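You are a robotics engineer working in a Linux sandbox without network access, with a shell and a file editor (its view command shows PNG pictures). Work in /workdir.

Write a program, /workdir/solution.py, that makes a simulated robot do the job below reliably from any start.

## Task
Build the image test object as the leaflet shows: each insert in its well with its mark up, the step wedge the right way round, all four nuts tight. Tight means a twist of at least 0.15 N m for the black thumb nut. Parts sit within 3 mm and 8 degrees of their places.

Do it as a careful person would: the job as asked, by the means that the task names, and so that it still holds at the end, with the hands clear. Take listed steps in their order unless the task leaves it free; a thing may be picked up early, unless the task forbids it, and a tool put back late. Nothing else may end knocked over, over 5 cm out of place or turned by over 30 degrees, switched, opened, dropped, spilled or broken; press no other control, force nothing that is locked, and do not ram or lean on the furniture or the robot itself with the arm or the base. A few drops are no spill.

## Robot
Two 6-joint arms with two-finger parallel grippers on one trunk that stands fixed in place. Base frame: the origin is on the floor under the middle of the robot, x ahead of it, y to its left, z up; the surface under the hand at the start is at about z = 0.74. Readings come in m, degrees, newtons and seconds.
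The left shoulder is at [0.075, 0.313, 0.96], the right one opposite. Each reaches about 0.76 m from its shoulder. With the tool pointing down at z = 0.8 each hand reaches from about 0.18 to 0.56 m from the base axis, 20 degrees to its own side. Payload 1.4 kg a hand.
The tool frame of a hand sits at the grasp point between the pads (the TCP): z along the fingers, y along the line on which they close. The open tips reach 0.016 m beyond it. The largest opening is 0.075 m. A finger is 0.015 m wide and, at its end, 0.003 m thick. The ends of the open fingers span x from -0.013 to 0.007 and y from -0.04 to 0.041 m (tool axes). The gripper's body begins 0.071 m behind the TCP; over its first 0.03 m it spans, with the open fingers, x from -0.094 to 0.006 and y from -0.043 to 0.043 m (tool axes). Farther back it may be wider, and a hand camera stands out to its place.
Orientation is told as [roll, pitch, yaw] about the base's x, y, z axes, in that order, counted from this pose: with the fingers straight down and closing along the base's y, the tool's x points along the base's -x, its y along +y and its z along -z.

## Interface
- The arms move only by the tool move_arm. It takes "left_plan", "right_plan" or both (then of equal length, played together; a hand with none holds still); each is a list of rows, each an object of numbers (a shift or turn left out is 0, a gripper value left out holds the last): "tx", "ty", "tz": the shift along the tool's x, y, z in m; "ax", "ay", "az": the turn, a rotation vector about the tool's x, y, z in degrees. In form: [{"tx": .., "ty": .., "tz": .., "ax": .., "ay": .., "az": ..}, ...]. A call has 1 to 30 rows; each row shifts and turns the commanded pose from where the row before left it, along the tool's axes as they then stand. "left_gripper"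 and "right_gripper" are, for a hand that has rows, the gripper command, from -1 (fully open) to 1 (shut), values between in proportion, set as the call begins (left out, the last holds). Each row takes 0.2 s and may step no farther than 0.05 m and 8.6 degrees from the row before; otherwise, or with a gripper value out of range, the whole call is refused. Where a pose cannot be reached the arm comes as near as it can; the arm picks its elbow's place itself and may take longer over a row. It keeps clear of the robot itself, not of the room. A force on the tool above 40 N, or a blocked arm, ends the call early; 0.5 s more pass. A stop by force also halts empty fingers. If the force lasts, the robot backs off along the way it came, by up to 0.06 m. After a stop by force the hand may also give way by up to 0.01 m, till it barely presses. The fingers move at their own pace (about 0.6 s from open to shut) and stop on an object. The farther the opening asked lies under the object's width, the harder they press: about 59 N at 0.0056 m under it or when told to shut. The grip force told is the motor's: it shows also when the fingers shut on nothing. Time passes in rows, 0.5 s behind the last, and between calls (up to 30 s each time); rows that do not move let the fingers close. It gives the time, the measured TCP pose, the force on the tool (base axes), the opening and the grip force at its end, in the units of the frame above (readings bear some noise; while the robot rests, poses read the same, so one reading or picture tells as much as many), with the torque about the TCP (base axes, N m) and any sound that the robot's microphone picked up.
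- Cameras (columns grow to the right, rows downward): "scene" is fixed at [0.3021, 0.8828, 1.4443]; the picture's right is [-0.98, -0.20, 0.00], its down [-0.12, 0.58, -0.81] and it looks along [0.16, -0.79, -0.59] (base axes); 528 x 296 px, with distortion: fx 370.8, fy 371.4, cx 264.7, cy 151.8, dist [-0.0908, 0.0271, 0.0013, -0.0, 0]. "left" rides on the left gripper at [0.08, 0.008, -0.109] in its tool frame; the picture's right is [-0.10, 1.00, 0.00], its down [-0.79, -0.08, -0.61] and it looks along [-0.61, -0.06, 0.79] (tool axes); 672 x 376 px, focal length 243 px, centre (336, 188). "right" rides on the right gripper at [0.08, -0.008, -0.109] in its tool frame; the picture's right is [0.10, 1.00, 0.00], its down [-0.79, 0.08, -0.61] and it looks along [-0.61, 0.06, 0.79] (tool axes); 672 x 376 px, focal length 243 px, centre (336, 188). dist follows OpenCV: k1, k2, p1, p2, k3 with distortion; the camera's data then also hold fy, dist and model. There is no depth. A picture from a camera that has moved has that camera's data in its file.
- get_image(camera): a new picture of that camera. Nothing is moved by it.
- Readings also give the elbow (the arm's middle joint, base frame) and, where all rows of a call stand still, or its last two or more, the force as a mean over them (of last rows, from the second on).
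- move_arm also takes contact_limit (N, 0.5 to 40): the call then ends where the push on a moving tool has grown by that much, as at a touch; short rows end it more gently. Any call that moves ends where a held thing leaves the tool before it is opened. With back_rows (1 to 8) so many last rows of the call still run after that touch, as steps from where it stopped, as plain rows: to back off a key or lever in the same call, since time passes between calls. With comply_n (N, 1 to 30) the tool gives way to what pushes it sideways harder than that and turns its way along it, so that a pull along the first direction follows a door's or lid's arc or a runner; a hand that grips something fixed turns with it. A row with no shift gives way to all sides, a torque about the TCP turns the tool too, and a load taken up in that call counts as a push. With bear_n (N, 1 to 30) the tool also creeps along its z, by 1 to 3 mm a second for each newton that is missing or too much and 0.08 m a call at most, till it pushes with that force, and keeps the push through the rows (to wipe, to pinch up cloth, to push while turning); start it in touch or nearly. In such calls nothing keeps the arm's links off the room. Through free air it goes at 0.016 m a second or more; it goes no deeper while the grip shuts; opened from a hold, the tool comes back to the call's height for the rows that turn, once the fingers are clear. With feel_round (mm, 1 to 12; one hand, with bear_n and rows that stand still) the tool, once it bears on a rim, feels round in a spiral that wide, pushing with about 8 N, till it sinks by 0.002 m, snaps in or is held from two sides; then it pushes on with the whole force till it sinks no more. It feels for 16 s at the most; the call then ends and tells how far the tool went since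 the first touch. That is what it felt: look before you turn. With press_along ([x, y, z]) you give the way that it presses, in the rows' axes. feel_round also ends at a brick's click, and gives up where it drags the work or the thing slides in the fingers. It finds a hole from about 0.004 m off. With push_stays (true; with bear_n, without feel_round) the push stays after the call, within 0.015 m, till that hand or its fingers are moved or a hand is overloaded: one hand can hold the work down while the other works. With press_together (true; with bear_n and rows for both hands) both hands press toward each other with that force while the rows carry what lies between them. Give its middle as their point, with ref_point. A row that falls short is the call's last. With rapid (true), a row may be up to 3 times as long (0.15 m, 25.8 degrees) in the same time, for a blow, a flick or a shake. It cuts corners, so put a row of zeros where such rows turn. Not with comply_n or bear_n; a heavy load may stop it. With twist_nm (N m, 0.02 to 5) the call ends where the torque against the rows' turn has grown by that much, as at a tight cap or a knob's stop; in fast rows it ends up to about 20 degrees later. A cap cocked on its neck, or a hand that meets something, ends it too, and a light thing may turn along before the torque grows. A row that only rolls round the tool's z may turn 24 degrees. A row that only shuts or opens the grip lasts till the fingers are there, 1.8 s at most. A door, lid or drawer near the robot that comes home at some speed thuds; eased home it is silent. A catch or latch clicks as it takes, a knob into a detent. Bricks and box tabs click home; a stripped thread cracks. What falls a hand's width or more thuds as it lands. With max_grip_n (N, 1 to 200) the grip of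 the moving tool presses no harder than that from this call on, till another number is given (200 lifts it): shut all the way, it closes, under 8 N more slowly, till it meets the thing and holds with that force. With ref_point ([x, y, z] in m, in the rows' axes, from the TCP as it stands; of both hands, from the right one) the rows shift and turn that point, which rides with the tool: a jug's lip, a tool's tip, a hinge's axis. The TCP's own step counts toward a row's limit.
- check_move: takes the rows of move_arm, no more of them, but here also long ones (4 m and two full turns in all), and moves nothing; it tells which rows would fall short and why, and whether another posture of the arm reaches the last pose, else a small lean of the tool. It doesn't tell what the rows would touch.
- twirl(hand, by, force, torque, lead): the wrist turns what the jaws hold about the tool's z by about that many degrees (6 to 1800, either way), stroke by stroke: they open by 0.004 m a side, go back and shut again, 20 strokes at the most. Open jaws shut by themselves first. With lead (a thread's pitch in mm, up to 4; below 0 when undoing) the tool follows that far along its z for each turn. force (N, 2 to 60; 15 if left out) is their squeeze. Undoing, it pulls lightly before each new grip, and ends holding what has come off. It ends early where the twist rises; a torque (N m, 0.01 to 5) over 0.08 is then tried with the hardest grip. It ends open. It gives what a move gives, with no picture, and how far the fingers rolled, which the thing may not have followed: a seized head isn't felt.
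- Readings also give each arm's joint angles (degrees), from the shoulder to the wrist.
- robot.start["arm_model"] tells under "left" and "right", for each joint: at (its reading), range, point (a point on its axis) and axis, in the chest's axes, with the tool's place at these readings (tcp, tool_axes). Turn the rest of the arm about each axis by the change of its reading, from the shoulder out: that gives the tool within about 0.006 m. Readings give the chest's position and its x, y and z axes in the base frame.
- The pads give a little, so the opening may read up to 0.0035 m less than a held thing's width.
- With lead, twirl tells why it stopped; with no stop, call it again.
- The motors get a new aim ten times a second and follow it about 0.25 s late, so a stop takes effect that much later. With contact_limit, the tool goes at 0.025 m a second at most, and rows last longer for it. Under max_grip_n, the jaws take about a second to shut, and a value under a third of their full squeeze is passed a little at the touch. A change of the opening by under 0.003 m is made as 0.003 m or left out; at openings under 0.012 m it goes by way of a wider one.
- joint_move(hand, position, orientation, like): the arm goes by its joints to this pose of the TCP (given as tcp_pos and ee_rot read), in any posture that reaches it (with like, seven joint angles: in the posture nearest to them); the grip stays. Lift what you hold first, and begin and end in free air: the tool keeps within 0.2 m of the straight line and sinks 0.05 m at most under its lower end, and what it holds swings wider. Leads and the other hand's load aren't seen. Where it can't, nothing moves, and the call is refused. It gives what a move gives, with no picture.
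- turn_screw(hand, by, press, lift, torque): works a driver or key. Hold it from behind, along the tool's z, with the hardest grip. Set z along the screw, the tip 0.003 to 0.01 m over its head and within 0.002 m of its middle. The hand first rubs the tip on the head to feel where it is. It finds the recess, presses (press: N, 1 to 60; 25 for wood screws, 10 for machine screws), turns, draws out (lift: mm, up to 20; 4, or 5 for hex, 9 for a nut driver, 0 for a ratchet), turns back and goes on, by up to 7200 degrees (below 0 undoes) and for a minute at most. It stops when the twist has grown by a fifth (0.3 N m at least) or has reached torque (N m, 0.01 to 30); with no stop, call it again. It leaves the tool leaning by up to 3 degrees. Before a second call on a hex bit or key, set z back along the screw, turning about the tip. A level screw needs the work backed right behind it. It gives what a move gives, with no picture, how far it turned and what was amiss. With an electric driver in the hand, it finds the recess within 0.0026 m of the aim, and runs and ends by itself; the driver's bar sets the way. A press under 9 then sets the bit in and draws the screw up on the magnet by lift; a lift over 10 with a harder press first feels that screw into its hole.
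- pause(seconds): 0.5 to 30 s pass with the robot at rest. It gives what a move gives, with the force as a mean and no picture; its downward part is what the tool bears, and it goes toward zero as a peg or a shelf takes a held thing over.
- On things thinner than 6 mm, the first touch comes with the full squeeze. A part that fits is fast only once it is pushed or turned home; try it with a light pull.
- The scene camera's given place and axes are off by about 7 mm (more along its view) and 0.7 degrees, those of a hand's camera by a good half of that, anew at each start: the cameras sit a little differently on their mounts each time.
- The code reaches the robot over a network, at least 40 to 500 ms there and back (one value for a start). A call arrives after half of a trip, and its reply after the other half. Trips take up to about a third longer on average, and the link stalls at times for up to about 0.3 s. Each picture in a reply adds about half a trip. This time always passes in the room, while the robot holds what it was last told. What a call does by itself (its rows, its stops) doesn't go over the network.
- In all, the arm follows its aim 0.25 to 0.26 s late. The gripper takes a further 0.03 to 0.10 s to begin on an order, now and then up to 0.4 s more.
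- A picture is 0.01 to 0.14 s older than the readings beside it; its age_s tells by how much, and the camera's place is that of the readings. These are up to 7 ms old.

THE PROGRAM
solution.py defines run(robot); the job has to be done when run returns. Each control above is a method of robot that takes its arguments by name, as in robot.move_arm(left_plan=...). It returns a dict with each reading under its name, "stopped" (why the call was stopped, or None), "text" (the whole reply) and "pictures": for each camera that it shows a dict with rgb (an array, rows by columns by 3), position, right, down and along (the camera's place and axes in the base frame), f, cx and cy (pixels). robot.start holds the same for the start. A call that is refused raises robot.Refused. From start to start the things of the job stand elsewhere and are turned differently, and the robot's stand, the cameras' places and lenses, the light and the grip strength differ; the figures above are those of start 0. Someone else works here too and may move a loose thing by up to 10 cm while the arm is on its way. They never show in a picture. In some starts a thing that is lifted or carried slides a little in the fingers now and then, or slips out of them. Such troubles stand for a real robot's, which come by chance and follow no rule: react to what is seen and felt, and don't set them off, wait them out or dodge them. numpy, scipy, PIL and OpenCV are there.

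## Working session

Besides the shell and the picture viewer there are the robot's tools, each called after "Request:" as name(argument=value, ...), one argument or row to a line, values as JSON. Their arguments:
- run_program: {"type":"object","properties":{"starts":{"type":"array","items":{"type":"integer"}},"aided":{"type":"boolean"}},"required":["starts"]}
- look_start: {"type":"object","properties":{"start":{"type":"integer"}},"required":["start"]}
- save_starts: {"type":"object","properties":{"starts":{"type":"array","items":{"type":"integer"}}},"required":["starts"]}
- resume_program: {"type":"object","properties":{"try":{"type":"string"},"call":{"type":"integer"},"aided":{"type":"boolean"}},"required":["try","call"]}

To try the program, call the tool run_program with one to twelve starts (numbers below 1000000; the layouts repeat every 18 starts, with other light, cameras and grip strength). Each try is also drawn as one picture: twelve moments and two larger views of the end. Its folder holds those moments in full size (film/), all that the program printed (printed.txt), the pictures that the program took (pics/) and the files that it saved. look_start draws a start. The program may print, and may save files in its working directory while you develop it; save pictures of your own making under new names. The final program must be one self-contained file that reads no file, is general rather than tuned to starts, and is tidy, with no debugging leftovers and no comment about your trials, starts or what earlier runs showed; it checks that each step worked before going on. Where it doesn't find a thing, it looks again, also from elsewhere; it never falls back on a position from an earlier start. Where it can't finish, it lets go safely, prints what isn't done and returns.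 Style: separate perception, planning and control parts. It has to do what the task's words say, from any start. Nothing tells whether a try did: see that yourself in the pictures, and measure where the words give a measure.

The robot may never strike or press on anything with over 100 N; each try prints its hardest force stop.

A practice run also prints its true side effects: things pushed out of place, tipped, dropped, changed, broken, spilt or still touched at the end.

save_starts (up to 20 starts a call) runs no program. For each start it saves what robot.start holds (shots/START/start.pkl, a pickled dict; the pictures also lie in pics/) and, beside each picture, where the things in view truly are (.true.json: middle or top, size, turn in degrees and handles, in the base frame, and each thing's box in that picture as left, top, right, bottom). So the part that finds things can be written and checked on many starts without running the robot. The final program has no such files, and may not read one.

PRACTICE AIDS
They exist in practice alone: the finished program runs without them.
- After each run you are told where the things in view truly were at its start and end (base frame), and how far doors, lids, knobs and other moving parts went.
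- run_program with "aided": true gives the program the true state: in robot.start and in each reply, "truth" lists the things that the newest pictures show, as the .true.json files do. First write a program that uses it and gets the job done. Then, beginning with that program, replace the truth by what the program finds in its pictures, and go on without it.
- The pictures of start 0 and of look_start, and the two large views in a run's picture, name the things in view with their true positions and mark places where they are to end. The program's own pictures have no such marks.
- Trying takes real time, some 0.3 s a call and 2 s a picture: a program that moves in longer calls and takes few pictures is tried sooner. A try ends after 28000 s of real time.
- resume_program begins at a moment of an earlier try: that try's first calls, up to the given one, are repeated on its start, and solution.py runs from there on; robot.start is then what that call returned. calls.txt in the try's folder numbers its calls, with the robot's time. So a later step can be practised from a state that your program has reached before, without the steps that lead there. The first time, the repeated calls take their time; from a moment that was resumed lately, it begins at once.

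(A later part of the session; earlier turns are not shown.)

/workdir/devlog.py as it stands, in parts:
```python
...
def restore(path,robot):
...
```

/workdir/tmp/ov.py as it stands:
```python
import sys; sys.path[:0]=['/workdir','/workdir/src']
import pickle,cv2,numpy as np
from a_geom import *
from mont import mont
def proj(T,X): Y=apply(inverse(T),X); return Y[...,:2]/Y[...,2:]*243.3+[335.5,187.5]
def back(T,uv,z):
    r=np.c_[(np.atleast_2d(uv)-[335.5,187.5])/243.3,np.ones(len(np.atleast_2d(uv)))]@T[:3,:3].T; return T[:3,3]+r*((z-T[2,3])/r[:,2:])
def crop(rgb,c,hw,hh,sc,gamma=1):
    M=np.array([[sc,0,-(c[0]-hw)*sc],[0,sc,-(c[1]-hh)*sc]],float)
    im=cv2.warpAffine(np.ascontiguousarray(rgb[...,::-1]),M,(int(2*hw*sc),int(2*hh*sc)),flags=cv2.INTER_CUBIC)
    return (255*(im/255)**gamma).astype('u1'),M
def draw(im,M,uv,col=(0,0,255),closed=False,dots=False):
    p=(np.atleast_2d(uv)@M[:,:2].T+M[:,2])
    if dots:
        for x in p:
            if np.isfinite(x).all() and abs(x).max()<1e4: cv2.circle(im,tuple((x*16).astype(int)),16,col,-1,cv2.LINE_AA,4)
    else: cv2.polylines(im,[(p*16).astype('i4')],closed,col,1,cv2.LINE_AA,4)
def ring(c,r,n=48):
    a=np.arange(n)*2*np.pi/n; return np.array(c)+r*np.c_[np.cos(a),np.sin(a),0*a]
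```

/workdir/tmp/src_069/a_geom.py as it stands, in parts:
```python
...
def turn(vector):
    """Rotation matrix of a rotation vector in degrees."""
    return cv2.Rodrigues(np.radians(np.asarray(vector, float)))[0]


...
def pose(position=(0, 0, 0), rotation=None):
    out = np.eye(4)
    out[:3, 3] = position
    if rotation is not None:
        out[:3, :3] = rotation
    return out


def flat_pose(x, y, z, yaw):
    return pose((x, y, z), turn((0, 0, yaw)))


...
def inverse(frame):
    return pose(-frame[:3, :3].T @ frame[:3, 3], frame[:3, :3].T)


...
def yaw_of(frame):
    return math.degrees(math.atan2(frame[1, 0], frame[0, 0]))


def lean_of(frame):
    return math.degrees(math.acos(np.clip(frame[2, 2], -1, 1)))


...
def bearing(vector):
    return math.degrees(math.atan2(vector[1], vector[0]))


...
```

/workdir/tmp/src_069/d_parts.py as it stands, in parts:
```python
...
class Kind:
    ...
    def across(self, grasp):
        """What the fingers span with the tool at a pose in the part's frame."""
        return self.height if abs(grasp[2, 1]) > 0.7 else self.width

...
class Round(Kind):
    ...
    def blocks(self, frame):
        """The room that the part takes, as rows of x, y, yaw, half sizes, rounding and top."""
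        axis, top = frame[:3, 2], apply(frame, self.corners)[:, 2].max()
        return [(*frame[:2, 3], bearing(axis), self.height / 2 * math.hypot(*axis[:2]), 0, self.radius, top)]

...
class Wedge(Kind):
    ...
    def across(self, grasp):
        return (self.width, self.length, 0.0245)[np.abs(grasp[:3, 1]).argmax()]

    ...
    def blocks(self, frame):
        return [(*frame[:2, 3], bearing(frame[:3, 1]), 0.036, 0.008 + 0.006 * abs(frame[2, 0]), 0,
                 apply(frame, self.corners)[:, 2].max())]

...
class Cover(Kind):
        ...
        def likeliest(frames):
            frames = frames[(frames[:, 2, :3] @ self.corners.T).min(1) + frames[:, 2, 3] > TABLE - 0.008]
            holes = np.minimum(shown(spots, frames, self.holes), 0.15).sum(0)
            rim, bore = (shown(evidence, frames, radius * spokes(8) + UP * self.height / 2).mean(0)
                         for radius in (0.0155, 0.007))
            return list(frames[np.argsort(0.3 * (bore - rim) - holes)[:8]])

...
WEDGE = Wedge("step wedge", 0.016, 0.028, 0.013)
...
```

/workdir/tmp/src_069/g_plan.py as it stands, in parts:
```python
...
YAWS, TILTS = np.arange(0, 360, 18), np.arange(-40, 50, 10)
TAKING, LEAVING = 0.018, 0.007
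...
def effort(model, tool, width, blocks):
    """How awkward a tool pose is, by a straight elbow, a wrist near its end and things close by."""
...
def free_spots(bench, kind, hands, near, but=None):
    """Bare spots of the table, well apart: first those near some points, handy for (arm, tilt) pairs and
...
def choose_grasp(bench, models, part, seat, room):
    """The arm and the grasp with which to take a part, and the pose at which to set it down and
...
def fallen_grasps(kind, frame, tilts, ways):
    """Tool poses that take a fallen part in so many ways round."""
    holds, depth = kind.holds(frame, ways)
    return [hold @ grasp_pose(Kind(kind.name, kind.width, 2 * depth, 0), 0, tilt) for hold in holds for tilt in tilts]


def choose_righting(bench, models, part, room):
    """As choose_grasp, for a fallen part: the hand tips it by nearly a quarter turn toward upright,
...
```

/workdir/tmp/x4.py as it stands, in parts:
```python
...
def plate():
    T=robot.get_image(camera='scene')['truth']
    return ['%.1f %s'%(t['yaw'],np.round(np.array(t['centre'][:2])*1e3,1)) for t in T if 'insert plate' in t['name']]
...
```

Request:
run_program(
  starts=[536136,539147,542158,545169,548180,551191,554202,557213,560224,563235,566246,569257],
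)

```text
start 536136: the program ran to its end; ended at 1377 s after 581 calls; force stops 0; side effects: none; picture: runs/069_start536136/film.png
truly, at the start (base frame, m): pink insert plate middle [0.504, 0.044, 0.766], turned -93.0 degrees; blue fibre insert middle [0.551, 0.277, 0.758], turned -91.0 degrees; yellow speck insert middle [0.656, 0.34, 0.758], turned -91.0 degrees; green mass insert middle [0.601, 0.21, 0.758], turned -91.0 degrees; green mass insert middle [0.655, 0.274, 0.758], turned -91.0 degrees; blue fibre insert middle [0.604, 0.342, 0.758], turned -91.0 degrees; yellow speck insert middle [0.549, 0.211, 0.758], turned -91.0 degrees; yellow speck insert middle [0.603, 0.276, 0.758], turned -91.0 degrees; green mass insert middle [0.552, 0.343, 0.758], turned -91.0 degrees; blue fibre insert middle [0.653, 0.208, 0.758], turned -91.0 degrees; step wedge middle [0.446, 0.243, 0.758], turned -1.0 degrees; clear cover plate middle [0.561, -0.168, 0.753], turned -1.0 degrees; red contrast plug middle [0.33, -0.184, 0.751], turned 27.0 degrees; white spacer middle [0.501, 0.344, 0.753], turned -91.0 degrees; white spacer middle [0.499, 0.278, 0.753], turned -91.0 degrees; white spacer middle [0.497, 0.212, 0.753], turned -91.0 degrees
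truly, at the end (base frame, m): pink insert plate middle [0.337, -0.018, 0.766], turned -88.0 degrees; blue fibre insert middle [0.374, 0.037, 0.764], turned -87.0 degrees; yellow speck insert middle [0.298, 0.035, 0.764], turned -157.0 degrees; green mass insert middle [0.376, -0.039, 0.764], turned 179.0 degrees; green mass insert middle [0.299, -0.004, 0.764], turned -177.0 degrees; blue fibre insert middle [0.3, -0.041, 0.764], turned 88.0 degrees; yellow speck insert middle [0.375, -0.001, 0.764], turned -88.0 degrees; green mass insert middle [0.336, 0.036, 0.764], turned -106.0 degrees; blue fibre insert middle [0.337, -0.002, 0.764], turned -87.0 degrees; step wedge middle [0.339, -0.077, 0.764], turned -88.0 degrees; clear cover plate middle [0.337, -0.018, 0.788], turned 91.0 degrees; red contrast plug middle [0.337, -0.018, 0.795], turned 48.0 degrees; white spacer middle [0.286, -0.106, 0.77], turned -156.0 degrees; white spacer middle [0.281, 0.066, 0.77], turned -119.0 degrees; white spacer middle [0.389, 0.069, 0.77], turned -122.0 degrees; black thumb nut middle [0.281, 0.066, 0.791], turned 38.0 degrees
The test object is built and its nuts are tight.

start 539147: the program ran to its end; ended at 1283 s after 582 calls; force stops 0; side effects: none; picture: runs/069_start539147/film.png
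truly, at the start (base frame, m): pink insert plate middle [0.472, 0.034, 0.766], turned -105.0 degrees; blue fibre insert middle [0.545, 0.29, 0.758], turned -90.0 degrees; yellow speck insert middle [0.649, 0.356, 0.758], turned -90.0 degrees; green mass insert middle [0.597, 0.224, 0.758], turned -90.0 degrees; green mass insert middle [0.649, 0.29, 0.758], turned -90.0 degrees; blue fibre insert middle [0.597, 0.356, 0.758], turned -90.0 degrees; yellow speck insert middle [0.545, 0.224, 0.758], turned -90.0 degrees; yellow speck insert middle [0.597, 0.29, 0.758], turned -90.0 degrees; green mass insert middle [0.545, 0.356, 0.758], turned -90.0 degrees; blue fibre insert middle [0.649, 0.224, 0.758], turned -90.0 degrees; step wedge middle [0.441, 0.254, 0.758], turned 0.0 degrees; clear cover plate middle [0.545, -0.176, 0.753], turned 0.0 degrees; red contrast plug middle [0.345, -0.203, 0.751], turned 143.0 degrees; white spacer middle [0.493, 0.356, 0.753], turned -90.0 degrees; white spacer middle [0.493, 0.29, 0.753], turned -90.0 degrees; white spacer middle [0.493, 0.224, 0.753], turned -90.0 degrees
truly, at the end (base frame, m): pink insert plate middle [0.348, -0.006, 0.766], turned -73.0 degrees; blue fibre insert middle [0.368, 0.058, 0.764], turned -71.0 degrees; yellow speck insert middle [0.296, 0.035, 0.764], turned -147.0 degrees; green mass insert middle [0.39, -0.015, 0.764], turned -164.0 degrees; green mass insert middle [0.307, -0.001, 0.764], turned -162.0 degrees; blue fibre insert middle [0.317, -0.038, 0.764], turned 108.0 degrees; yellow speck insert middle [0.379, 0.021, 0.764], turned 139.0 degrees; yellow speck insert middle [0.354, -0.026, 0.764], turned -146.0 degrees; green mass insert middle [0.331, 0.046, 0.764], turned 142.0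 degrees; blue fibre insert middle [0.343, 0.01, 0.764], turned -73.0 degrees; step wedge middle [0.365, -0.062, 0.764], turned -73.0 degrees; clear cover plate middle [0.347, -0.006, 0.788], turned 107.0 degrees; red contrast plug middle [0.347, -0.007, 0.795], turned 177.0 degrees; white spacer middle [0.32, -0.104, 0.77], turned 163.0 degrees; white spacer middle [0.271, 0.061, 0.77], turned -144.0 degrees; white spacer middle [0.374, 0.092, 0.77], turned -129.0 degrees
The test object is built and its nuts are tight.

start 542158: the program ran to its end; ended at 1314 s after 621 calls; force stops 0; side effects: none; picture: runs/069_start542158/film.png
truly, at the start (base frame, m): pink insert plate middle [0.508, 0.04, 0.766], turned -106.0 degrees; blue fibre insert middle [0.549, 0.284, 0.758], turned -89.0 degrees; yellow speck insert middle [0.652, 0.351, 0.758], turned -89.0 degrees; green mass insert middle [0.602, 0.218, 0.758], turned -89.0 degrees; green mass insert middle [0.653, 0.285, 0.758], turned -89.0 degrees; blue fibre insert middle [0.6, 0.35, 0.758], turned -89.0 degrees; yellow speck insert middle [0.55, 0.218, 0.758], turned -89.0 degrees; yellow speck insert middle [0.601, 0.284, 0.758], turned -89.0 degrees; green mass insert middle [0.548, 0.35, 0.758], turned -89.0 degrees; blue fibre insert middle [0.654, 0.219, 0.758], turned -89.0 degrees; step wedge middle [0.445, 0.246, 0.758], turned 1.0 degrees; clear cover plate middle [0.545, -0.176, 0.753], turned 0.0 degrees; red contrast plug middle [0.33, -0.315, 0.751], turned 53.0 degrees; white spacer middle [0.496, 0.349, 0.753], turned -89.0 degrees; white spacer middle [0.497, 0.283, 0.753], turned -89.0 degrees; white spacer middle [0.498, 0.217, 0.753], turned -89.0 degrees
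truly, at the end (base frame, m): pink insert plate middle [0.351, -0.002, 0.766], turned -76.0 degrees; blue fibre insert middle [0.375, 0.059, 0.764], turned -76.0 degrees; yellow speck insert middle [0.302, 0.041, 0.764], turned 137.0 degrees; green mass insert middle [0.393, -0.014, 0.764], turned -132.0 degrees; blue fibre insert middle [0.32, -0.033, 0.764], turned 104.0 degrees; yellow speck insert middle [0.385, 0.023, 0.764], turned -3.0 degrees; green mass insert middle [0.338, 0.05, 0.764], turned -173.0 degrees; blue fibre insert middle [0.348, 0.013, 0.764], turned -80.0 degrees; step wedge middle [0.366, -0.059, 0.764], turned -76.0 degrees; clear cover plate middle [0.351, -0.002, 0.788], turned -76.0 degrees; red contrast plug middle [0.351, -0.002, 0.795], turned 105.0 degrees; white spacer middle [0.32, -0.099, 0.77], turned 160.0 degrees; white spacer middle [0.278, 0.068, 0.77], turned -126.0 degrees; white spacer middle [0.383, 0.094, 0.77], turned -110.0 degrees; black thumb nut middle [0.278, 0.068, 0.791], turned 36.0 degrees; black thumb nut middle [0.382, 0.094, 0.791], turned -28.0 degrees
Trying again: the blue insert is not home in its seat.
Trying again: the nut is not where it was.
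The test object is built and its nuts are tight.

start 545169: the program ran to its end; ended at 1287 s after 593 calls; force stops 0; side effects: none; picture: runs/069_start545169/film.png
truly, at the start (base frame, m): pink insert plate middle [0.456, -0.005, 0.766], turned 179.0 degrees; blue fibre insert middle [0.545, 0.29, 0.758], turned -90.0 degrees; yellow speck insert middle [0.649, 0.356, 0.758], turned -90.0 degrees; green mass insert middle [0.597, 0.224, 0.758], turned -90.0 degrees; green mass insert middle [0.649, 0.29, 0.758], turned -90.0 degrees; blue fibre insert middle [0.597, 0.356, 0.758], turned -90.0 degrees; yellow speck insert middle [0.545, 0.224, 0.758], turned -90.0 degrees; yellow speck insert middle [0.597, 0.29, 0.758], turned -90.0 degrees; green mass insert middle [0.545, 0.356, 0.758], turned -90.0 degrees; blue fibre insert middle [0.649, 0.224, 0.758], turned -90.0 degrees; step wedge middle [0.441, 0.254, 0.758], turned 0.0 degrees; clear cover plate middle [0.545, -0.176, 0.753], turned 0.0 degrees; red contrast plug middle [0.253, -0.242, 0.751], turned 144.0 degrees; white spacer middle [0.493, 0.356, 0.753], turned -90.0 degrees; white spacer middle [0.493, 0.29, 0.753], turned -90.0 degrees; white spacer middle [0.493, 0.224, 0.753], turned -90.0 degrees
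truly, at the end (base frame, m): pink insert plate middle [0.34, -0.002, 0.766], turned 100.0 degrees; blue fibre insert middle [0.312, -0.062, 0.764], turned 99.0 degrees; yellow speck insert middle [0.387, -0.049, 0.764], turned -117.0 degrees; green mass insert middle [0.299, 0.014, 0.764], turned -169.0 degrees; green mass insert middle [0.381, -0.011, 0.764], turned -172.0 degrees; blue fibre insert middle [0.374, 0.026, 0.764], turned -81.0 degrees; yellow speck insert middle [0.305, -0.024, 0.764], turned -117.0 degrees; yellow speck insert middle [0.337, 0.02, 0.764], turned 101.0 degrees; green mass insert middle [0.35, -0.056, 0.764], turned -113.0 degrees; blue fibre insert middle [0.343, -0.018, 0.764], turned -84.0 degrees; step wedge middle [0.33, 0.056, 0.764], turned 99.0 degrees; clear cover plate middle [0.34, -0.003, 0.788], turned -80.0 degrees; red contrast plug middle [0.34, -0.003, 0.795], turned 119.0 degrees; white spacer middle [0.379, 0.092, 0.77], turned -116.0 degrees; white spacer middle [0.272, 0.074, 0.77], turned -151.0 degrees; white spacer middle [0.407, -0.078, 0.77], turned -154.0 degrees
The test object is built and its nuts are tight.

start 548180: the program ran to its end; ended at 1332 s after 630 calls; force stops 0; side effects: none; picture: runs/069_start548180/film.png
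truly, at the start (base frame, m): pink insert plate middle [0.457, -0.084, 0.766], turned -162.0 degrees; blue fibre insert middle [0.547, 0.166, 0.758], turned -86.0 degrees; yellow speck insert middle [0.646, 0.239, 0.758], turned -86.0 degrees; green mass insert middle [0.604, 0.104, 0.758], turned -86.0 degrees; green mass insert middle [0.651, 0.174, 0.758], turned -86.0 degrees; blue fibre insert middle [0.594, 0.236, 0.758], turned -86.0 degrees; yellow speck insert middle [0.552, 0.1, 0.758], turned -86.0 degrees; yellow speck insert middle [0.599, 0.17, 0.758], turned -86.0 degrees; green mass insert middle [0.542, 0.232, 0.758], turned -86.0 degrees; blue fibre insert middle [0.655, 0.108, 0.758], turned -86.0 degrees; step wedge middle [0.446, 0.123, 0.758], turned 4.0 degrees; clear cover plate middle [0.545, -0.276, 0.753], turned 0.0 degrees; red contrast plug middle [0.304, -0.333, 0.751], turned -118.0 degrees; white spacer middle [0.49, 0.228, 0.753], turned -86.0 degrees; white spacer middle [0.495, 0.162, 0.753], turned -86.0 degrees; white spacer middle [0.5, 0.096, 0.753], turned -86.0 degrees
truly, at the end (base frame, m): pink insert plate middle [0.329, -0.027, 0.766], turned -94.0 degrees; blue fibre insert middle [0.37, 0.024, 0.764], turned -95.0 degrees; yellow speck insert middle [0.294, 0.029, 0.764], turned -162.0 degrees; green mass insert middle [0.365, -0.052, 0.764], turned -159.0 degrees; green mass insert middle [0.292, -0.009, 0.764], turned -149.0 degrees; blue fibre insert middle [0.289, -0.047, 0.764], turned -101.0 degrees; yellow speck insert middle [0.368, -0.014, 0.764], turned 45.0 degrees; green mass insert middle [0.333, 0.026, 0.764], turned -20.0 degrees; blue fibre insert middle [0.33, -0.011, 0.764], turned -89.0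 degrees; step wedge middle [0.324, -0.087, 0.764], turned -94.0 degrees; clear cover plate middle [0.328, -0.028, 0.788], turned 86.0 degrees; red contrast plug middle [0.328, -0.029, 0.795], turned -15.0 degrees; white spacer middle [0.268, -0.109, 0.77], turned -126.0 degrees; white spacer middle [0.281, 0.062, 0.77], turned -53.0 degrees; black thumb nut middle [0.281, 0.062, 0.791], turned 19.0 degrees; black thumb nut middle [0.389, 0.054, 0.791], turned 121.0 degrees
Trying again: stopped in row 5 (right hand): the held thing left the tool.
Trying again: the red plug did not go in.
The test object is built and its nuts are tight.

start 551191: the program ran to its end; ended at 2278 s after 602 calls; force stops 0; side effects: none; picture: runs/069_start551191/film.png
truly, at the start (base frame, m): pink insert plate middle [0.485, 0.04, 0.766], turned -101.0 degrees; blue fibre insert middle [0.542, 0.288, 0.758], turned -92.0 degrees; yellow speck insert middle [0.648, 0.351, 0.758], turned -92.0 degrees; green mass insert middle [0.592, 0.221, 0.758], turned -92.0 degrees; green mass insert middle [0.646, 0.285, 0.758], turned -92.0 degrees; blue fibre insert middle [0.596, 0.353, 0.758], turned -92.0 degrees; yellow speck insert middle [0.54, 0.222, 0.758], turned -92.0 degrees; yellow speck insert middle [0.594, 0.287, 0.758], turned -92.0 degrees; green mass insert middle [0.544, 0.354, 0.758], turned -92.0 degrees; blue fibre insert middle [0.644, 0.219, 0.758], turned -92.0 degrees; step wedge middle [0.437, 0.255, 0.758], turned -2.0 degrees; clear cover plate middle [0.545, -0.176, 0.753], turned 0.0 degrees; red contrast plug middle [0.357, -0.199, 0.751], turned -97.0 degrees; white spacer middle [0.492, 0.356, 0.753], turned -92.0 degrees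; white spacer middle [0.49, 0.29, 0.753], turned -92.0 degrees; white spacer middle [0.488, 0.224, 0.753], turned -92.0 degrees
truly, at the end (base frame, m): pink insert plate middle [0.327, -0.025, 0.766], turned -91.0 degrees; blue fibre insert middle [0.365, 0.029, 0.764], turned -91.0 degrees; yellow speck insert middle [0.29, 0.03, 0.764], turned -162.0 degrees; green mass insert middle [0.364, -0.047, 0.764], turned -2.0 degrees; green mass insert middle [0.289, -0.008, 0.764], turned -164.0 degrees; blue fibre insert middle [0.288, -0.045, 0.764], turned -91.0 degrees; yellow speck insert middle [0.366, -0.009, 0.764], turned 124.0 degrees; yellow speck insert middle [0.327, -0.047, 0.764], turned -19.0 degrees; green mass insert middle [0.327, 0.03, 0.764], turned -128.0 degrees; blue fibre insert middle [0.328, -0.009, 0.764], turned -93.0 degrees; step wedge middle [0.416, 0.252, 0.756], turned -1.0 degrees; clear cover plate middle [0.545, -0.176, 0.753], turned 0.0 degrees; red contrast plug middle [0.357, -0.199, 0.751], turned -97.0 degrees; white spacer middle [0.492, 0.356, 0.753], turned -92.0 degrees; white spacer middle [0.49, 0.29, 0.753], turned -92.0 degrees; white spacer middle [0.488, 0.224, 0.753], turned -92.0 degrees
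Trying again: stopped in row 5 (left hand): the held thing left the tool.
Trying again: no step wedge can be reached.
Trying again: no step wedge can be reached.
Trying again: no step wedge can be reached.
Trying again: no step wedge can be reached.
Trying again: no step wedge can be reached.
Trying again: no step wedge can be reached.
Trying again: the step wedge is not where it was.
Trying again: no step wedge can be reached.
Trying again: no step wedge can be reached.
Trying again: no step wedge can be reached.
Trying again: no step wedge can be reached.
Trying again: no step wedge can be reached.
Trying again: no step wedge can be reached.
Trying again: no step wedge can be reached.
Trying again: no step wedge was found.
Giving up: the step wedge could not be put in.
Not done: step wedge, spacer, spacer, spacer, spacer, cover, nut, nut, nut, nut, red plug.

start 554202: the program ran to its end; ended at 1376 s after 574 calls; force stops 0; side effects: none; picture: runs/069_start554202/film.png
truly, at the start (base frame, m): pink insert plate middle [0.534, 0.039, 0.766], turned 111.0 degrees; blue fibre insert middle [0.545, 0.29, 0.758], turned -90.0 degrees; yellow speck insert middle [0.649, 0.356, 0.758], turned -90.0 degrees; green mass insert middle [0.597, 0.224, 0.758], turned -90.0 degrees; green mass insert middle [0.649, 0.29, 0.758], turned -90.0 degrees; blue fibre insert middle [0.597, 0.356, 0.758], turned -90.0 degrees; yellow speck insert middle [0.545, 0.224, 0.758], turned -90.0 degrees; yellow speck insert middle [0.597, 0.29, 0.758], turned -90.0 degrees; green mass insert middle [0.545, 0.356, 0.758], turned -90.0 degrees; blue fibre insert middle [0.649, 0.224, 0.758], turned -90.0 degrees; step wedge middle [0.441, 0.254, 0.758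], turned 0.0 degrees; clear cover plate middle [0.545, -0.176, 0.753], turned 0.0 degrees; red contrast plug middle [0.282, -0.231, 0.751], turned 0.0 degrees; white spacer middle [0.493, 0.356, 0.753], turned -90.0 degrees; white spacer middle [0.493, 0.29, 0.753], turned -90.0 degrees; white spacer middle [0.493, 0.224, 0.753], turned -90.0 degrees
truly, at the end (base frame, m): pink insert plate middle [0.359, -0.006, 0.766], turned 102.0 degrees; blue fibre insert middle [0.333, -0.067, 0.764], turned 100.0 degrees; yellow speck insert middle [0.407, -0.051, 0.764], turned -110.0 degrees; green mass insert middle [0.318, 0.008, 0.764], turned -166.0 degrees; green mass insert middle [0.399, -0.014, 0.764], turned -133.0 degrees; blue fibre insert middle [0.392, 0.023, 0.764], turned -74.0 degrees; yellow speck insert middle [0.325, -0.029, 0.764], turned -112.0 degrees; yellow speck insert middle [0.354, 0.016, 0.764], turned -177.0 degrees; green mass insert middle [0.37, -0.058, 0.764], turned 119.0 degrees; blue fibre insert middle [0.362, -0.022, 0.764], turned -80.0 degrees; step wedge middle [0.348, 0.052, 0.764], turned 102.0 degrees; clear cover plate middle [0.359, -0.005, 0.788], turned 102.0 degrees; red contrast plug middle [0.359, -0.006, 0.795], turned -5.0 degrees; white spacer middle [0.396, 0.09, 0.77], turned -112.0 degrees; white spacer middle [0.289, 0.068, 0.77], turned -134.0 degrees; white spacer middle [0.43, -0.079, 0.77], turned -112.0 degrees
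The test object is built and its nuts are tight.

start 557213: the program ran to its end; ended at 1323 s after 583 calls; force stops 0; side effects: none; picture: runs/069_start557213/film.png
truly, at the start (base frame, m): pink insert plate middle [0.462, -0.017, 0.766], turned 108.0 degrees; blue fibre insert middle [0.545, 0.24, 0.758], turned -90.0 degrees; yellow speck insert middle [0.649, 0.306, 0.758], turned -90.0 degrees; green mass insert middle [0.597, 0.174, 0.758], turned -90.0 degrees; green mass insert middle [0.649, 0.24, 0.758], turned -90.0 degrees; blue fibre insert middle [0.597, 0.306, 0.758], turned -90.0 degrees; yellow speck insert middle [0.545, 0.174, 0.758], turned -90.0 degrees; yellow speck insert middle [0.597, 0.24, 0.758], turned -90.0 degrees; green mass insert middle [0.545, 0.306, 0.758], turned -90.0 degrees; blue fibre insert middle [0.649, 0.174, 0.758], turned -90.0 degrees; step wedge middle [0.441, 0.204, 0.758], turned 0.0 degrees; clear cover plate middle [0.545, -0.226, 0.753], turned 0.0 degrees; red contrast plug middle [0.282, -0.229, 0.751], turned 0.0 degrees; white spacer middle [0.493, 0.306, 0.753], turned -90.0 degrees; white spacer middle [0.493, 0.24, 0.753], turned -90.0 degrees; white spacer middle [0.493, 0.174, 0.753], turned -90.0 degrees
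truly, at the end (base frame, m): pink insert plate middle [0.337, 0.008, 0.766], turned 101.0 degrees; blue fibre insert middle [0.31, -0.053, 0.764], turned 99.0 degrees; yellow speck insert middle [0.384, -0.038, 0.764], turned -114.0 degrees; green mass insert middle [0.295, 0.021, 0.764], turned -139.0 degrees; green mass insert middle [0.377, -0.001, 0.764], turned -170.0 degrees; blue fibre insert middle [0.37, 0.036, 0.764], turned -80.0 degrees; yellow speck insert middle [0.303, -0.016, 0.764], turned 174.0 degrees; yellow speck insert middle [0.332, 0.029, 0.764], turned 173.0 degrees; green mass insert middle [0.347, -0.045, 0.764], turned -98.0 degrees; blue fibre insert middle [0.34, -0.009, 0.764], turned -80.0 degrees; step wedge middle [0.325, 0.065, 0.764], turned 101.0 degrees; clear cover plate middle [0.337, 0.008, 0.788], turned 101.0 degrees; red contrast plug middle [0.337, 0.008, 0.795], turned -8.0 degrees; white spacer middle [0.373, 0.103, 0.77], turned -115.0 degrees; white spacer middle [0.267, 0.081, 0.77], turned -159.0 degrees; white spacer middle [0.407, -0.066, 0.77], turned -130.0 degrees
Trying again: the yellow insert is not where it was.
The test object is built and its nuts are tight.

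start 560224: the program ran to its end; ended at 1376 s after 596 calls; force stops 0; side effects: none; picture: runs/069_start560224/film.png
truly, at the start (base frame, m): pink insert plate middle [0.45, -0.059, 0.766], turned 86.0 degrees; blue fibre insert middle [0.545, 0.19, 0.758], turned -90.0 degrees; yellow speck insert middle [0.649, 0.256, 0.758], turned -90.0 degrees; green mass insert middle [0.597, 0.124, 0.758], turned -90.0 degrees; green mass insert middle [0.649, 0.19, 0.758], turned -90.0 degrees; blue fibre insert middle [0.597, 0.256, 0.758], turned -90.0 degrees; yellow speck insert middle [0.545, 0.124, 0.758], turned -90.0 degrees; yellow speck insert middle [0.597, 0.19, 0.758], turned -90.0 degrees; green mass insert middle [0.545, 0.256, 0.758], turned -90.0 degrees; blue fibre insert middle [0.649, 0.124, 0.758], turned -90.0 degrees; step wedge middle [0.441, 0.154, 0.758], turned 0.0 degrees; clear cover plate middle [0.55, -0.277, 0.753], turned 3.0 degrees; red contrast plug middle [0.323, -0.352, 0.751], turned -147.0 degrees; white spacer middle [0.493, 0.256, 0.753], turned -90.0 degrees; white spacer middle [0.493, 0.19, 0.753], turned -90.0 degrees; white spacer middle [0.493, 0.124, 0.753], turned -90.0 degrees
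truly, at the end (base frame, m): pink insert plate middle [0.329, -0.009, 0.766], turned 96.0 degrees; blue fibre insert middle [0.296, -0.067, 0.764], turned 93.0 degrees; yellow speck insert middle [0.372, -0.059, 0.764], turned -119.0 degrees; green mass insert middle [0.288, 0.009, 0.764], turned -163.0 degrees; green mass insert middle [0.369, -0.021, 0.764], turned -159.0 degrees; blue fibre insert middle [0.365, 0.017, 0.764], turned -80.0 degrees; yellow speck insert middle [0.292, -0.028, 0.764], turned -50.0 degrees; yellow speck insert middle [0.326, 0.013, 0.764], turned -122.0 degrees; green mass insert middle [0.334, -0.063, 0.764], turned 113.0 degrees; blue fibre insert middle [0.33, -0.025, 0.764], turned -82.0 degrees; step wedge middle [0.322, 0.05, 0.764], turned 96.0 degrees; clear cover plate middle [0.329, -0.01, 0.788], turned -84.0 degrees; red contrast plug middle [0.329, -0.009, 0.796], turned -105.0 degrees; white spacer middle [0.374, 0.081, 0.77], turned -121.0 degrees; white spacer middle [0.266, 0.071, 0.77], turned -138.0 degrees; white spacer middle [0.391, -0.089, 0.77], turned 19.0 degrees
Trying again: the nut is not where it was.
The test object is built and its nuts are tight.

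start 563235: the program ran to its end; ended at 1186 s after 573 calls; force stops 0; side effects: none; picture: runs/069_start563235/film.png
truly, at the start (base frame, m): pink insert plate middle [0.494, -0.076, 0.766], turned -93.0 degrees; blue fibre insert middle [0.545, 0.19, 0.758], turned -90.0 degrees; yellow speck insert middle [0.649, 0.256, 0.758], turned -90.0 degrees; green mass insert middle [0.597, 0.124, 0.758], turned -90.0 degrees; green mass insert middle [0.649, 0.19, 0.758], turned -90.0 degrees; blue fibre insert middle [0.597, 0.256, 0.758], turned -90.0 degrees; yellow speck insert middle [0.545, 0.124, 0.758], turned -90.0 degrees; yellow speck insert middle [0.597, 0.19, 0.758], turned -90.0 degrees; green mass insert middle [0.545, 0.256, 0.758], turned -90.0 degrees; blue fibre insert middle [0.649, 0.124, 0.758], turned -90.0 degrees; step wedge middle [0.441, 0.154, 0.758], turned 0.0 degrees; clear cover plate middle [0.545, -0.281, 0.753], turned -3.0 degrees; red contrast plug middle [0.307, -0.36, 0.751], turned -179.0 degrees; white spacer middle [0.493, 0.256, 0.753], turned -90.0 degrees; white spacer middle [0.493, 0.19, 0.753], turned -90.0 degrees; white spacer middle [0.493, 0.124, 0.753], turned -90.0 degrees
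truly, at the end (base frame, m): pink insert plate middle [0.337, -0.015, 0.766], turned -84.0 degrees; blue fibre insert middle [0.369, 0.043, 0.764], turned -81.0 degrees; yellow speck insert middle [0.293, 0.035, 0.764], turned -157.0 degrees; green mass insert middle [0.376, -0.032, 0.764], turned -159.0 degrees; green mass insert middle [0.298, -0.003, 0.764], turned -140.0 degrees; blue fibre insert middle [0.301, -0.04, 0.764], turned 96.0 degrees; yellow speck insert middle [0.373, 0.005, 0.764], turned -158.0 degrees; green mass insert middle [0.331, 0.039, 0.764], turned 130.0 degrees; blue fibre insert middle [0.335, 0.001, 0.764], turned -82.0 degrees; step wedge middle [0.342, -0.073, 0.764], turned -84.0 degrees; clear cover plate middle [0.336, -0.016, 0.788], turned -84.0 degrees; red contrast plug middle [0.336, -0.016, 0.795], turned -120.0 degrees; white spacer middle [0.292, -0.105, 0.77], turned -138.0 degrees; white spacer middle [0.4, -0.095, 0.77], turned -8.0 degrees; white spacer middle [0.275, 0.066, 0.77], turned -105.0 degrees; white spacer middle [0.383, 0.077, 0.77], turned -122.0 degrees
The test object is built and its nuts are tight.

start 566246: the program ran to its end; ended at 1156 s after 567 calls; force stops 0; side effects: none; picture: runs/069_start566246/film.png
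truly, at the start (base frame, m): pink insert plate middle [0.537, 0.061, 0.766], turned -179.0 degrees; blue fibre insert middle [0.545, 0.29, 0.758], turned -90.0 degrees; yellow speck insert middle [0.649, 0.356, 0.758], turned -90.0 degrees; green mass insert middle [0.597, 0.224, 0.758], turned -90.0 degrees; green mass insert middle [0.649, 0.29, 0.758], turned -90.0 degrees; blue fibre insert middle [0.597, 0.356, 0.758], turned -90.0 degrees; yellow speck insert middle [0.545, 0.224, 0.758], turned -90.0 degrees; yellow speck insert middle [0.597, 0.29, 0.758], turned -90.0 degrees; green mass insert middle [0.545, 0.356, 0.758], turned -90.0 degrees; blue fibre insert middle [0.649, 0.224, 0.758], turned -90.0 degrees; step wedge middle [0.441, 0.254, 0.758], turned 0.0 degrees; clear cover plate middle [0.529, -0.175, 0.753], turned 5.0 degrees; red contrast plug middle [0.436, -0.292, 0.755], turned -85.0 degrees; white spacer middle [0.493, 0.224, 0.753], turned -90.0 degrees; black thumb nut middle [0.643, -0.273, 0.751], turned -85.0 degrees; black thumb nut middle [0.591, -0.277, 0.751], turned -85.0 degrees
truly, at the end (base frame, m): pink insert plate middle [0.344, -0.011, 0.766], turned 104.0 degrees; blue fibre insert middle [0.319, -0.072, 0.764], turned 103.0 degrees; yellow speck insert middle [0.393, -0.054, 0.764], turned -115.0 degrees; green mass insert middle [0.302, 0.002, 0.764], turned -128.0 degrees; green mass insert middle [0.384, -0.017, 0.764], turned -149.0 degrees; blue fibre insert middle [0.375, 0.019, 0.764], turned -76.0 degrees; yellow speck insert middle [0.311, -0.035, 0.764], turned 173.0 degrees; yellow speck insert middle [0.339, 0.011, 0.764], turned 178.0 degrees; green mass insert middle [0.356, -0.063, 0.764],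 turned -111.0 degrees; blue fibre insert middle [0.348, -0.026, 0.764], turned -79.0 degrees; step wedge middle [0.33, 0.047, 0.764], turned 104.0 degrees; clear cover plate middle [0.343, -0.011, 0.788], turned 104.0 degrees; red contrast plug middle [0.343, -0.011, 0.795], turned -49.0 degrees; white spacer middle [0.376, 0.085, 0.77], turned -155.0 degrees; white spacer middle [0.27, 0.06, 0.77], turned 159.0 degrees; white spacer middle [0.311, -0.107, 0.77], turned 126.0 degrees
The test object is built and its nuts are tight.

start 569257: the program ran to its end; ended at 1387 s after 615 calls; force stops 0; side effects: none; picture: runs/069_start569257/film.png
truly, at the start (base frame, m): pink insert plate middle [0.478, -0.064, 0.766], turned -81.0 degrees; blue fibre insert middle [0.545, 0.19, 0.758], turned -90.0 degrees; yellow speck insert middle [0.649, 0.256, 0.758], turned -90.0 degrees; green mass insert middle [0.597, 0.124, 0.758], turned -90.0 degrees; green mass insert middle [0.649, 0.19, 0.758], turned -90.0 degrees; blue fibre insert middle [0.597, 0.256, 0.758], turned -90.0 degrees; yellow speck insert middle [0.545, 0.124, 0.758], turned -90.0 degrees; yellow speck insert middle [0.597, 0.19, 0.758], turned -90.0 degrees; green mass insert middle [0.545, 0.256, 0.758], turned -90.0 degrees; blue fibre insert middle [0.649, 0.124, 0.758], turned -90.0 degrees; step wedge middle [0.441, 0.154, 0.758], turned 0.0 degrees; clear cover plate middle [0.545, -0.276, 0.753], turned 0.0 degrees; red contrast plug middle [0.319, -0.384, 0.751], turned 58.0 degrees; white spacer middle [0.493, 0.256, 0.753], turned -90.0 degrees; white spacer middle [0.493, 0.19, 0.753], turned -90.0 degrees; white spacer middle [0.493, 0.124, 0.753],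 turned -90.0 degrees
truly, at the end (base frame, m): pink insert plate middle [0.338, 0.002, 0.766], turned -81.0 degrees; blue fibre insert middle [0.367, 0.061, 0.764], turned -81.0 degrees; yellow speck insert middle [0.293, 0.05, 0.764], turned -154.0 degrees; green mass insert middle [0.379, -0.013, 0.764], turned -155.0 degrees; green mass insert middle [0.299, 0.012, 0.764], turned -155.0 degrees; blue fibre insert middle [0.304, -0.026, 0.764], turned 95.0 degrees; yellow speck insert middle [0.373, 0.023, 0.764], turned 135.0 degrees; green mass insert middle [0.33, 0.056, 0.764], turned 117.0 degrees; blue fibre insert middle [0.336, 0.018, 0.764], turned -78.0 degrees; step wedge middle [0.347, -0.056, 0.764], turned -81.0 degrees; clear cover plate middle [0.338, 0.002, 0.788], turned 98.0 degrees; red contrast plug middle [0.338, 0.001, 0.795], turned 121.0 degrees; white spacer middle [0.297, -0.091, 0.77], turned -117.0 degrees; white spacer middle [0.404, -0.075, 0.77], turned 139.0 degrees; white spacer middle [0.272, 0.08, 0.77], turned -180.0 degrees; black thumb nut middle [0.272, 0.079, 0.791], turned 68.0 degrees
Trying again: stopped in row 5 (left hand): the held thing left the tool.
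The test object is built and its nuts are tight.
```

```bash
cd /workdir; ls runs/069_start551191; grep -n -i "left the tool" runs/069_start551191/calls.txt | head; ls runs/069_start551191/pics | grep png | sed -n '55,75p' | tr '\n' ' '; ls runs/069_start551191/pics | wc -l; sed -n '195,225p' runs/069_start551191/calls.txt | cut -c1-100 | tr '\n' ';'
```

```text
calls.txt
film
film.png
pics
printed.txt
solution.py
188_left.png 195_left.png 197_left.png 203_left.png 209_left.png 211_left.png 216_left.png 223_left.png 227_left.png 235_left.png 241_left.png 246_left.png 248_left.png 254_left.png 256_left.png 258_left.png 261_left.png 263_left.png 268_left.png 271_left.png 276_left.png 476
195 432.7 s move_arm;196 433.9 s move_arm;197 435.0 s joint_move;198 439.3 s move_arm;199 439.7 s get_image;200 445.2 s move_arm;201 446.5 s move_arm;202 448.4 s move_arm;203 450.2 s move_arm;204 450.5 s get_image;205 456.6 s move_arm;206 457.7 s move_arm;207 459.5 s move_arm;208 461.2 s move_arm;209 461.6 s get_image;210 469.4 s move_arm;211 469.8 s get_image;212 476.1 s move_arm;213 477.2 s move_arm;214 479.1 s move_arm;215 482.4 s move_arm;216 482.8 s get_image;217 489.0 s move_arm;218 489.4 s get_image;219 500.0 s move_arm;220 500.4 s get_image;221 512.1 s move_arm;222 512.5 s get_image;223 524.1 s move_arm;224 524.5 s get_image;225 528.4 s move_arm;
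```

```bash
cd /workdir; cat tmp/u3.py | head -20; ls runs/069_start551191/pics | grep png | sed -n '50,80p' | tr '\n' ' '; cat runs/069_start551191/pics/254_left.json; python3 - <<'E'
import cv2,glob,numpy as np
F=sorted(glob.glob('/workdir/runs/069_start551191/pics/*.png'))
n=[l.split()[0] for l in open('/workdir/runs/069_start551191/calls.txt') if 'get_image' in l]
print(len(F),len(n)); off=len(F)-len(n)
print([(a,F[i+off][-12:]) for i,a in enumerate(n) if 205<int(a)<240])
k=[i+off for i,a in enumerate(n) if int(a)>=211][:6]
ims=[cv2.resize(cv2.imread(F[i]),None,fx=.75,fy=.75,interpolation=cv2.INTER_AREA) for i in k]
cv2.imwrite('/workdir/tmp/m.png',np.vstack([np.hstack(ims[:3]),np.hstack(ims[3:])]))
E
```

```text
import sys,glob,cv2,json,numpy as np
sys.path.insert(0,'tmp')
from ov import mont
# u3 RUN: the last own picture of each try of a run
ims=[]
for d in sorted(glob.glob('runs/%s_*'%sys.argv[1])):
    f=sorted(glob.glob(d+'/pics/*.png'),key=lambda f:int(f.split('/')[-1].split('_')[0]))[-1]
    im=cv2.resize(cv2.imread(f)[:330,90:600],None,fx=.75,fy=.75,interpolation=cv2.INTER_AREA)
    cv2.putText(im,d[9:],(3,12),0,.45,(255,255,0)); ims.append(im)
mont(ims,'tmp/m.png',4,1)
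166_left.png 168_left.png 173_left.png 180_left.png 183_left.png 188_left.png 195_left.png 197_left.png 203_left.png 209_left.png 211_left.png 216_left.png 223_left.png 227_left.png 235_left.png 241_left.png 246_left.png 248_left.png 254_left.png 256_left.png 258_left.png 261_left.png 263_left.png 268_left.png 271_left.png 276_left.png 278_left.png 281_left.png 286_left.png 288_left.png 291_left.png {"position": [0.4181, 0.2669, 0.9241], "right": [0.1399, 0.9899, -0.0207], "down": [0.7656, -0.0949, 0.6363], "along": [0.628, -0.1049, -0.7711], "f": 243.3, "cx": 336.0, "cy": 188.0, "age_s": 0.044}238 235
[('209', '246_left.png'), ('211', '248_left.png'), ('216', '254_left.png'), ('218', '256_left.png'), ('220', '258_left.png'), ('222', '261_left.png'), ('224', '263_left.png'), ('229', '268_left.png'), ('231', '271_left.png'), ('236', '276_left.png'), ('238', '278_left.png')]
```

View /workdir/tmp/m.png

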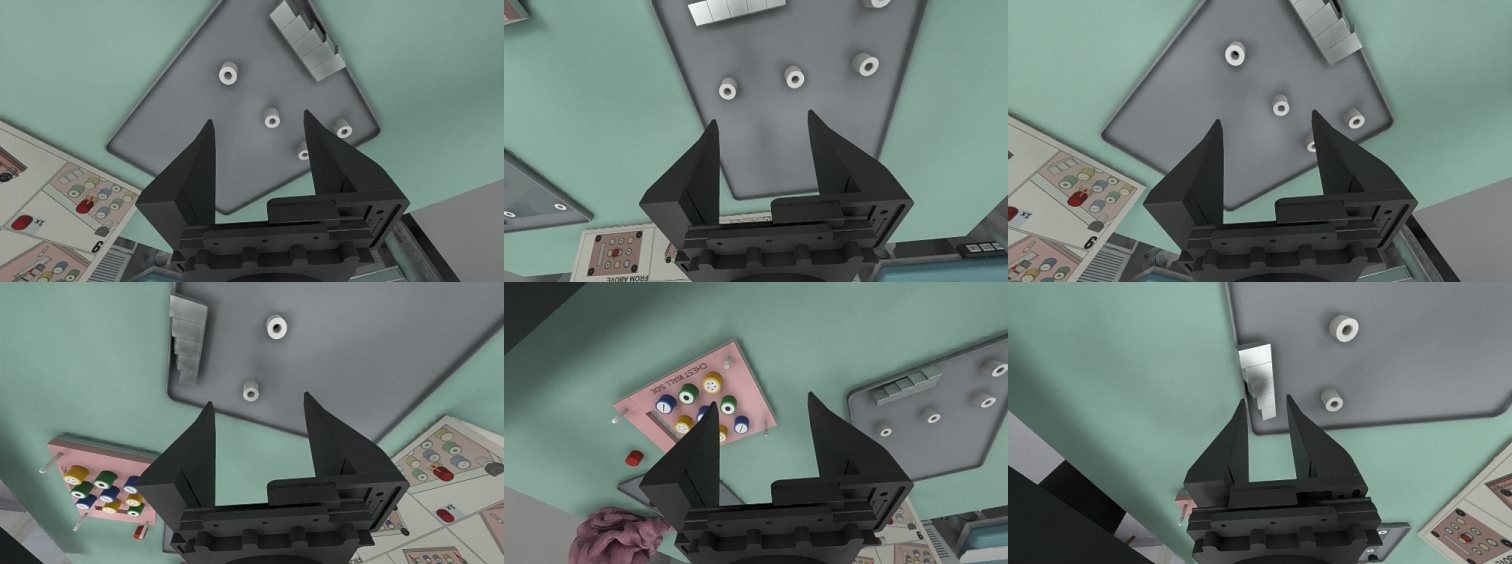

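```bash
cd /workdir; cat > tmp/y3.py <<'E'
import devlog
from devlog import *
import g_plan,time
class R_: pass
job=restore('/workdir/runs/062_start13/ck10.pkl',R_()); b=job.bench
print(b.plate[:3,3],yaw_of(b.plate),[ (p.pose[:3,3],yaw_of(p.pose)) for p in b.likeliest(WEDGE)])
p=b.likeliest(WEDGE)[0]
for roll in (-40,-50,-60,-70,-80,-90):
  for yaw in (-8,-1,6):
    p.pose=flat_pose(.416,.252,.756,yaw)@pose(rotation=turn((0,roll,0))); t=time.time()
    c=g_plan.choose_righting(b,job.arms,p,TAKING) if p.fallen else g_plan.choose_grasp(b,job.arms,p,b.seats[9],TAKING)
    print(roll,yaw,c and (c[0].side,WEDGE.across(c[1]),round(180-lean_of(p.pose@c[1])),c[2] is not None and (c[2][:3,3].round(3),round(bearing(c[2][:3,2])))),round(time.time()-t,1))
m=[m for m in job.arms if m.side==1][0]; blocks=b.blocks(p)
print([s[:2,3].round(3).tolist() for s in itertools.islice(free_spots(b,WEDGE,[(m,-10)],[p.pose[:3,3]],p),12)])
T=fallen_grasps(WEDGE,p.pose,TILTS,4)
print(np.array([effort(m,t,WEDGE.across(inverse(p.pose)@t)+TAKING,blocks) for t in T]).reshape(4,-1).round(1))
E
./r y3
```

```text
[ 0.3 -0.   0.8] -89.3398560040883 [(array([0.4, 0.3, 0.8]), -0.6441629586779349)]
-40 -8 (1, 0.016, 40, False) 0.2
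-40 -1 (1, 0.016, 40, False) 0.2
-40 6 (1, 0.016, 40, False) 0.2
-50 -8 None 0.5
-50 -1 None 0.4
-50 6 None 0.4
-60 -8 None 0.5
-60 -1 None 0.4
-60 6 None 0.4
-70 -8 (1, 0.0245, 0, (array([0.3, 0.3, 0.7]), -59)) 0.5
-70 -1 (1, 0.072, 20, (array([0.3, 0.2, 0.7]), 46)) 0.4
-70 6 (1, 0.0245, 0, (array([0.3, 0.3, 0.7]), -59)) 0.4
-80 -8 (1, 0.072, 10, (array([0.3, 0.2, 0.7]), 46)) 0.5
-80 -1 (1, 0.072, 10, (array([0.3, 0.2, 0.7]), 46)) 0.5
-80 6 (1, 0.072, 10, (array([0.3, 0.2, 0.7]), 46)) 0.4
-90 -8 (1, 0.0245, 0, (array([0.3, 0.3, 0.7]), -59)) 0.5
-90 -1 (1, 0.0245, 0, (array([0.3, 0.3, 0.7]), -59)) 0.5
-90 6 (1, 0.0245, 0, (array([0.3, 0.3, 0.7]), -59)) 0.4
[[0.352, 0.256], [0.352, 0.192], [0.352, 0.32], [0.304, 0.24], [0.384, 0.144], [0.304, 0.304], [0.304, 0.176], [0.336, 0.368], [0.352, 0.416], [0.288, 0.384], [0.304, 0.432], [0.384, 0.464]]
[[inf inf inf inf inf inf inf inf inf]
 [0.  0.1 0.1 0.1 0.1 0.2 0.2 0.3 0.4]
 [inf inf 0.  0.  0.  0.  0.  0.  0. ]
 [1.9 0.3 0.4 0.5 0.6 0.8 1.  inf inf]]
```

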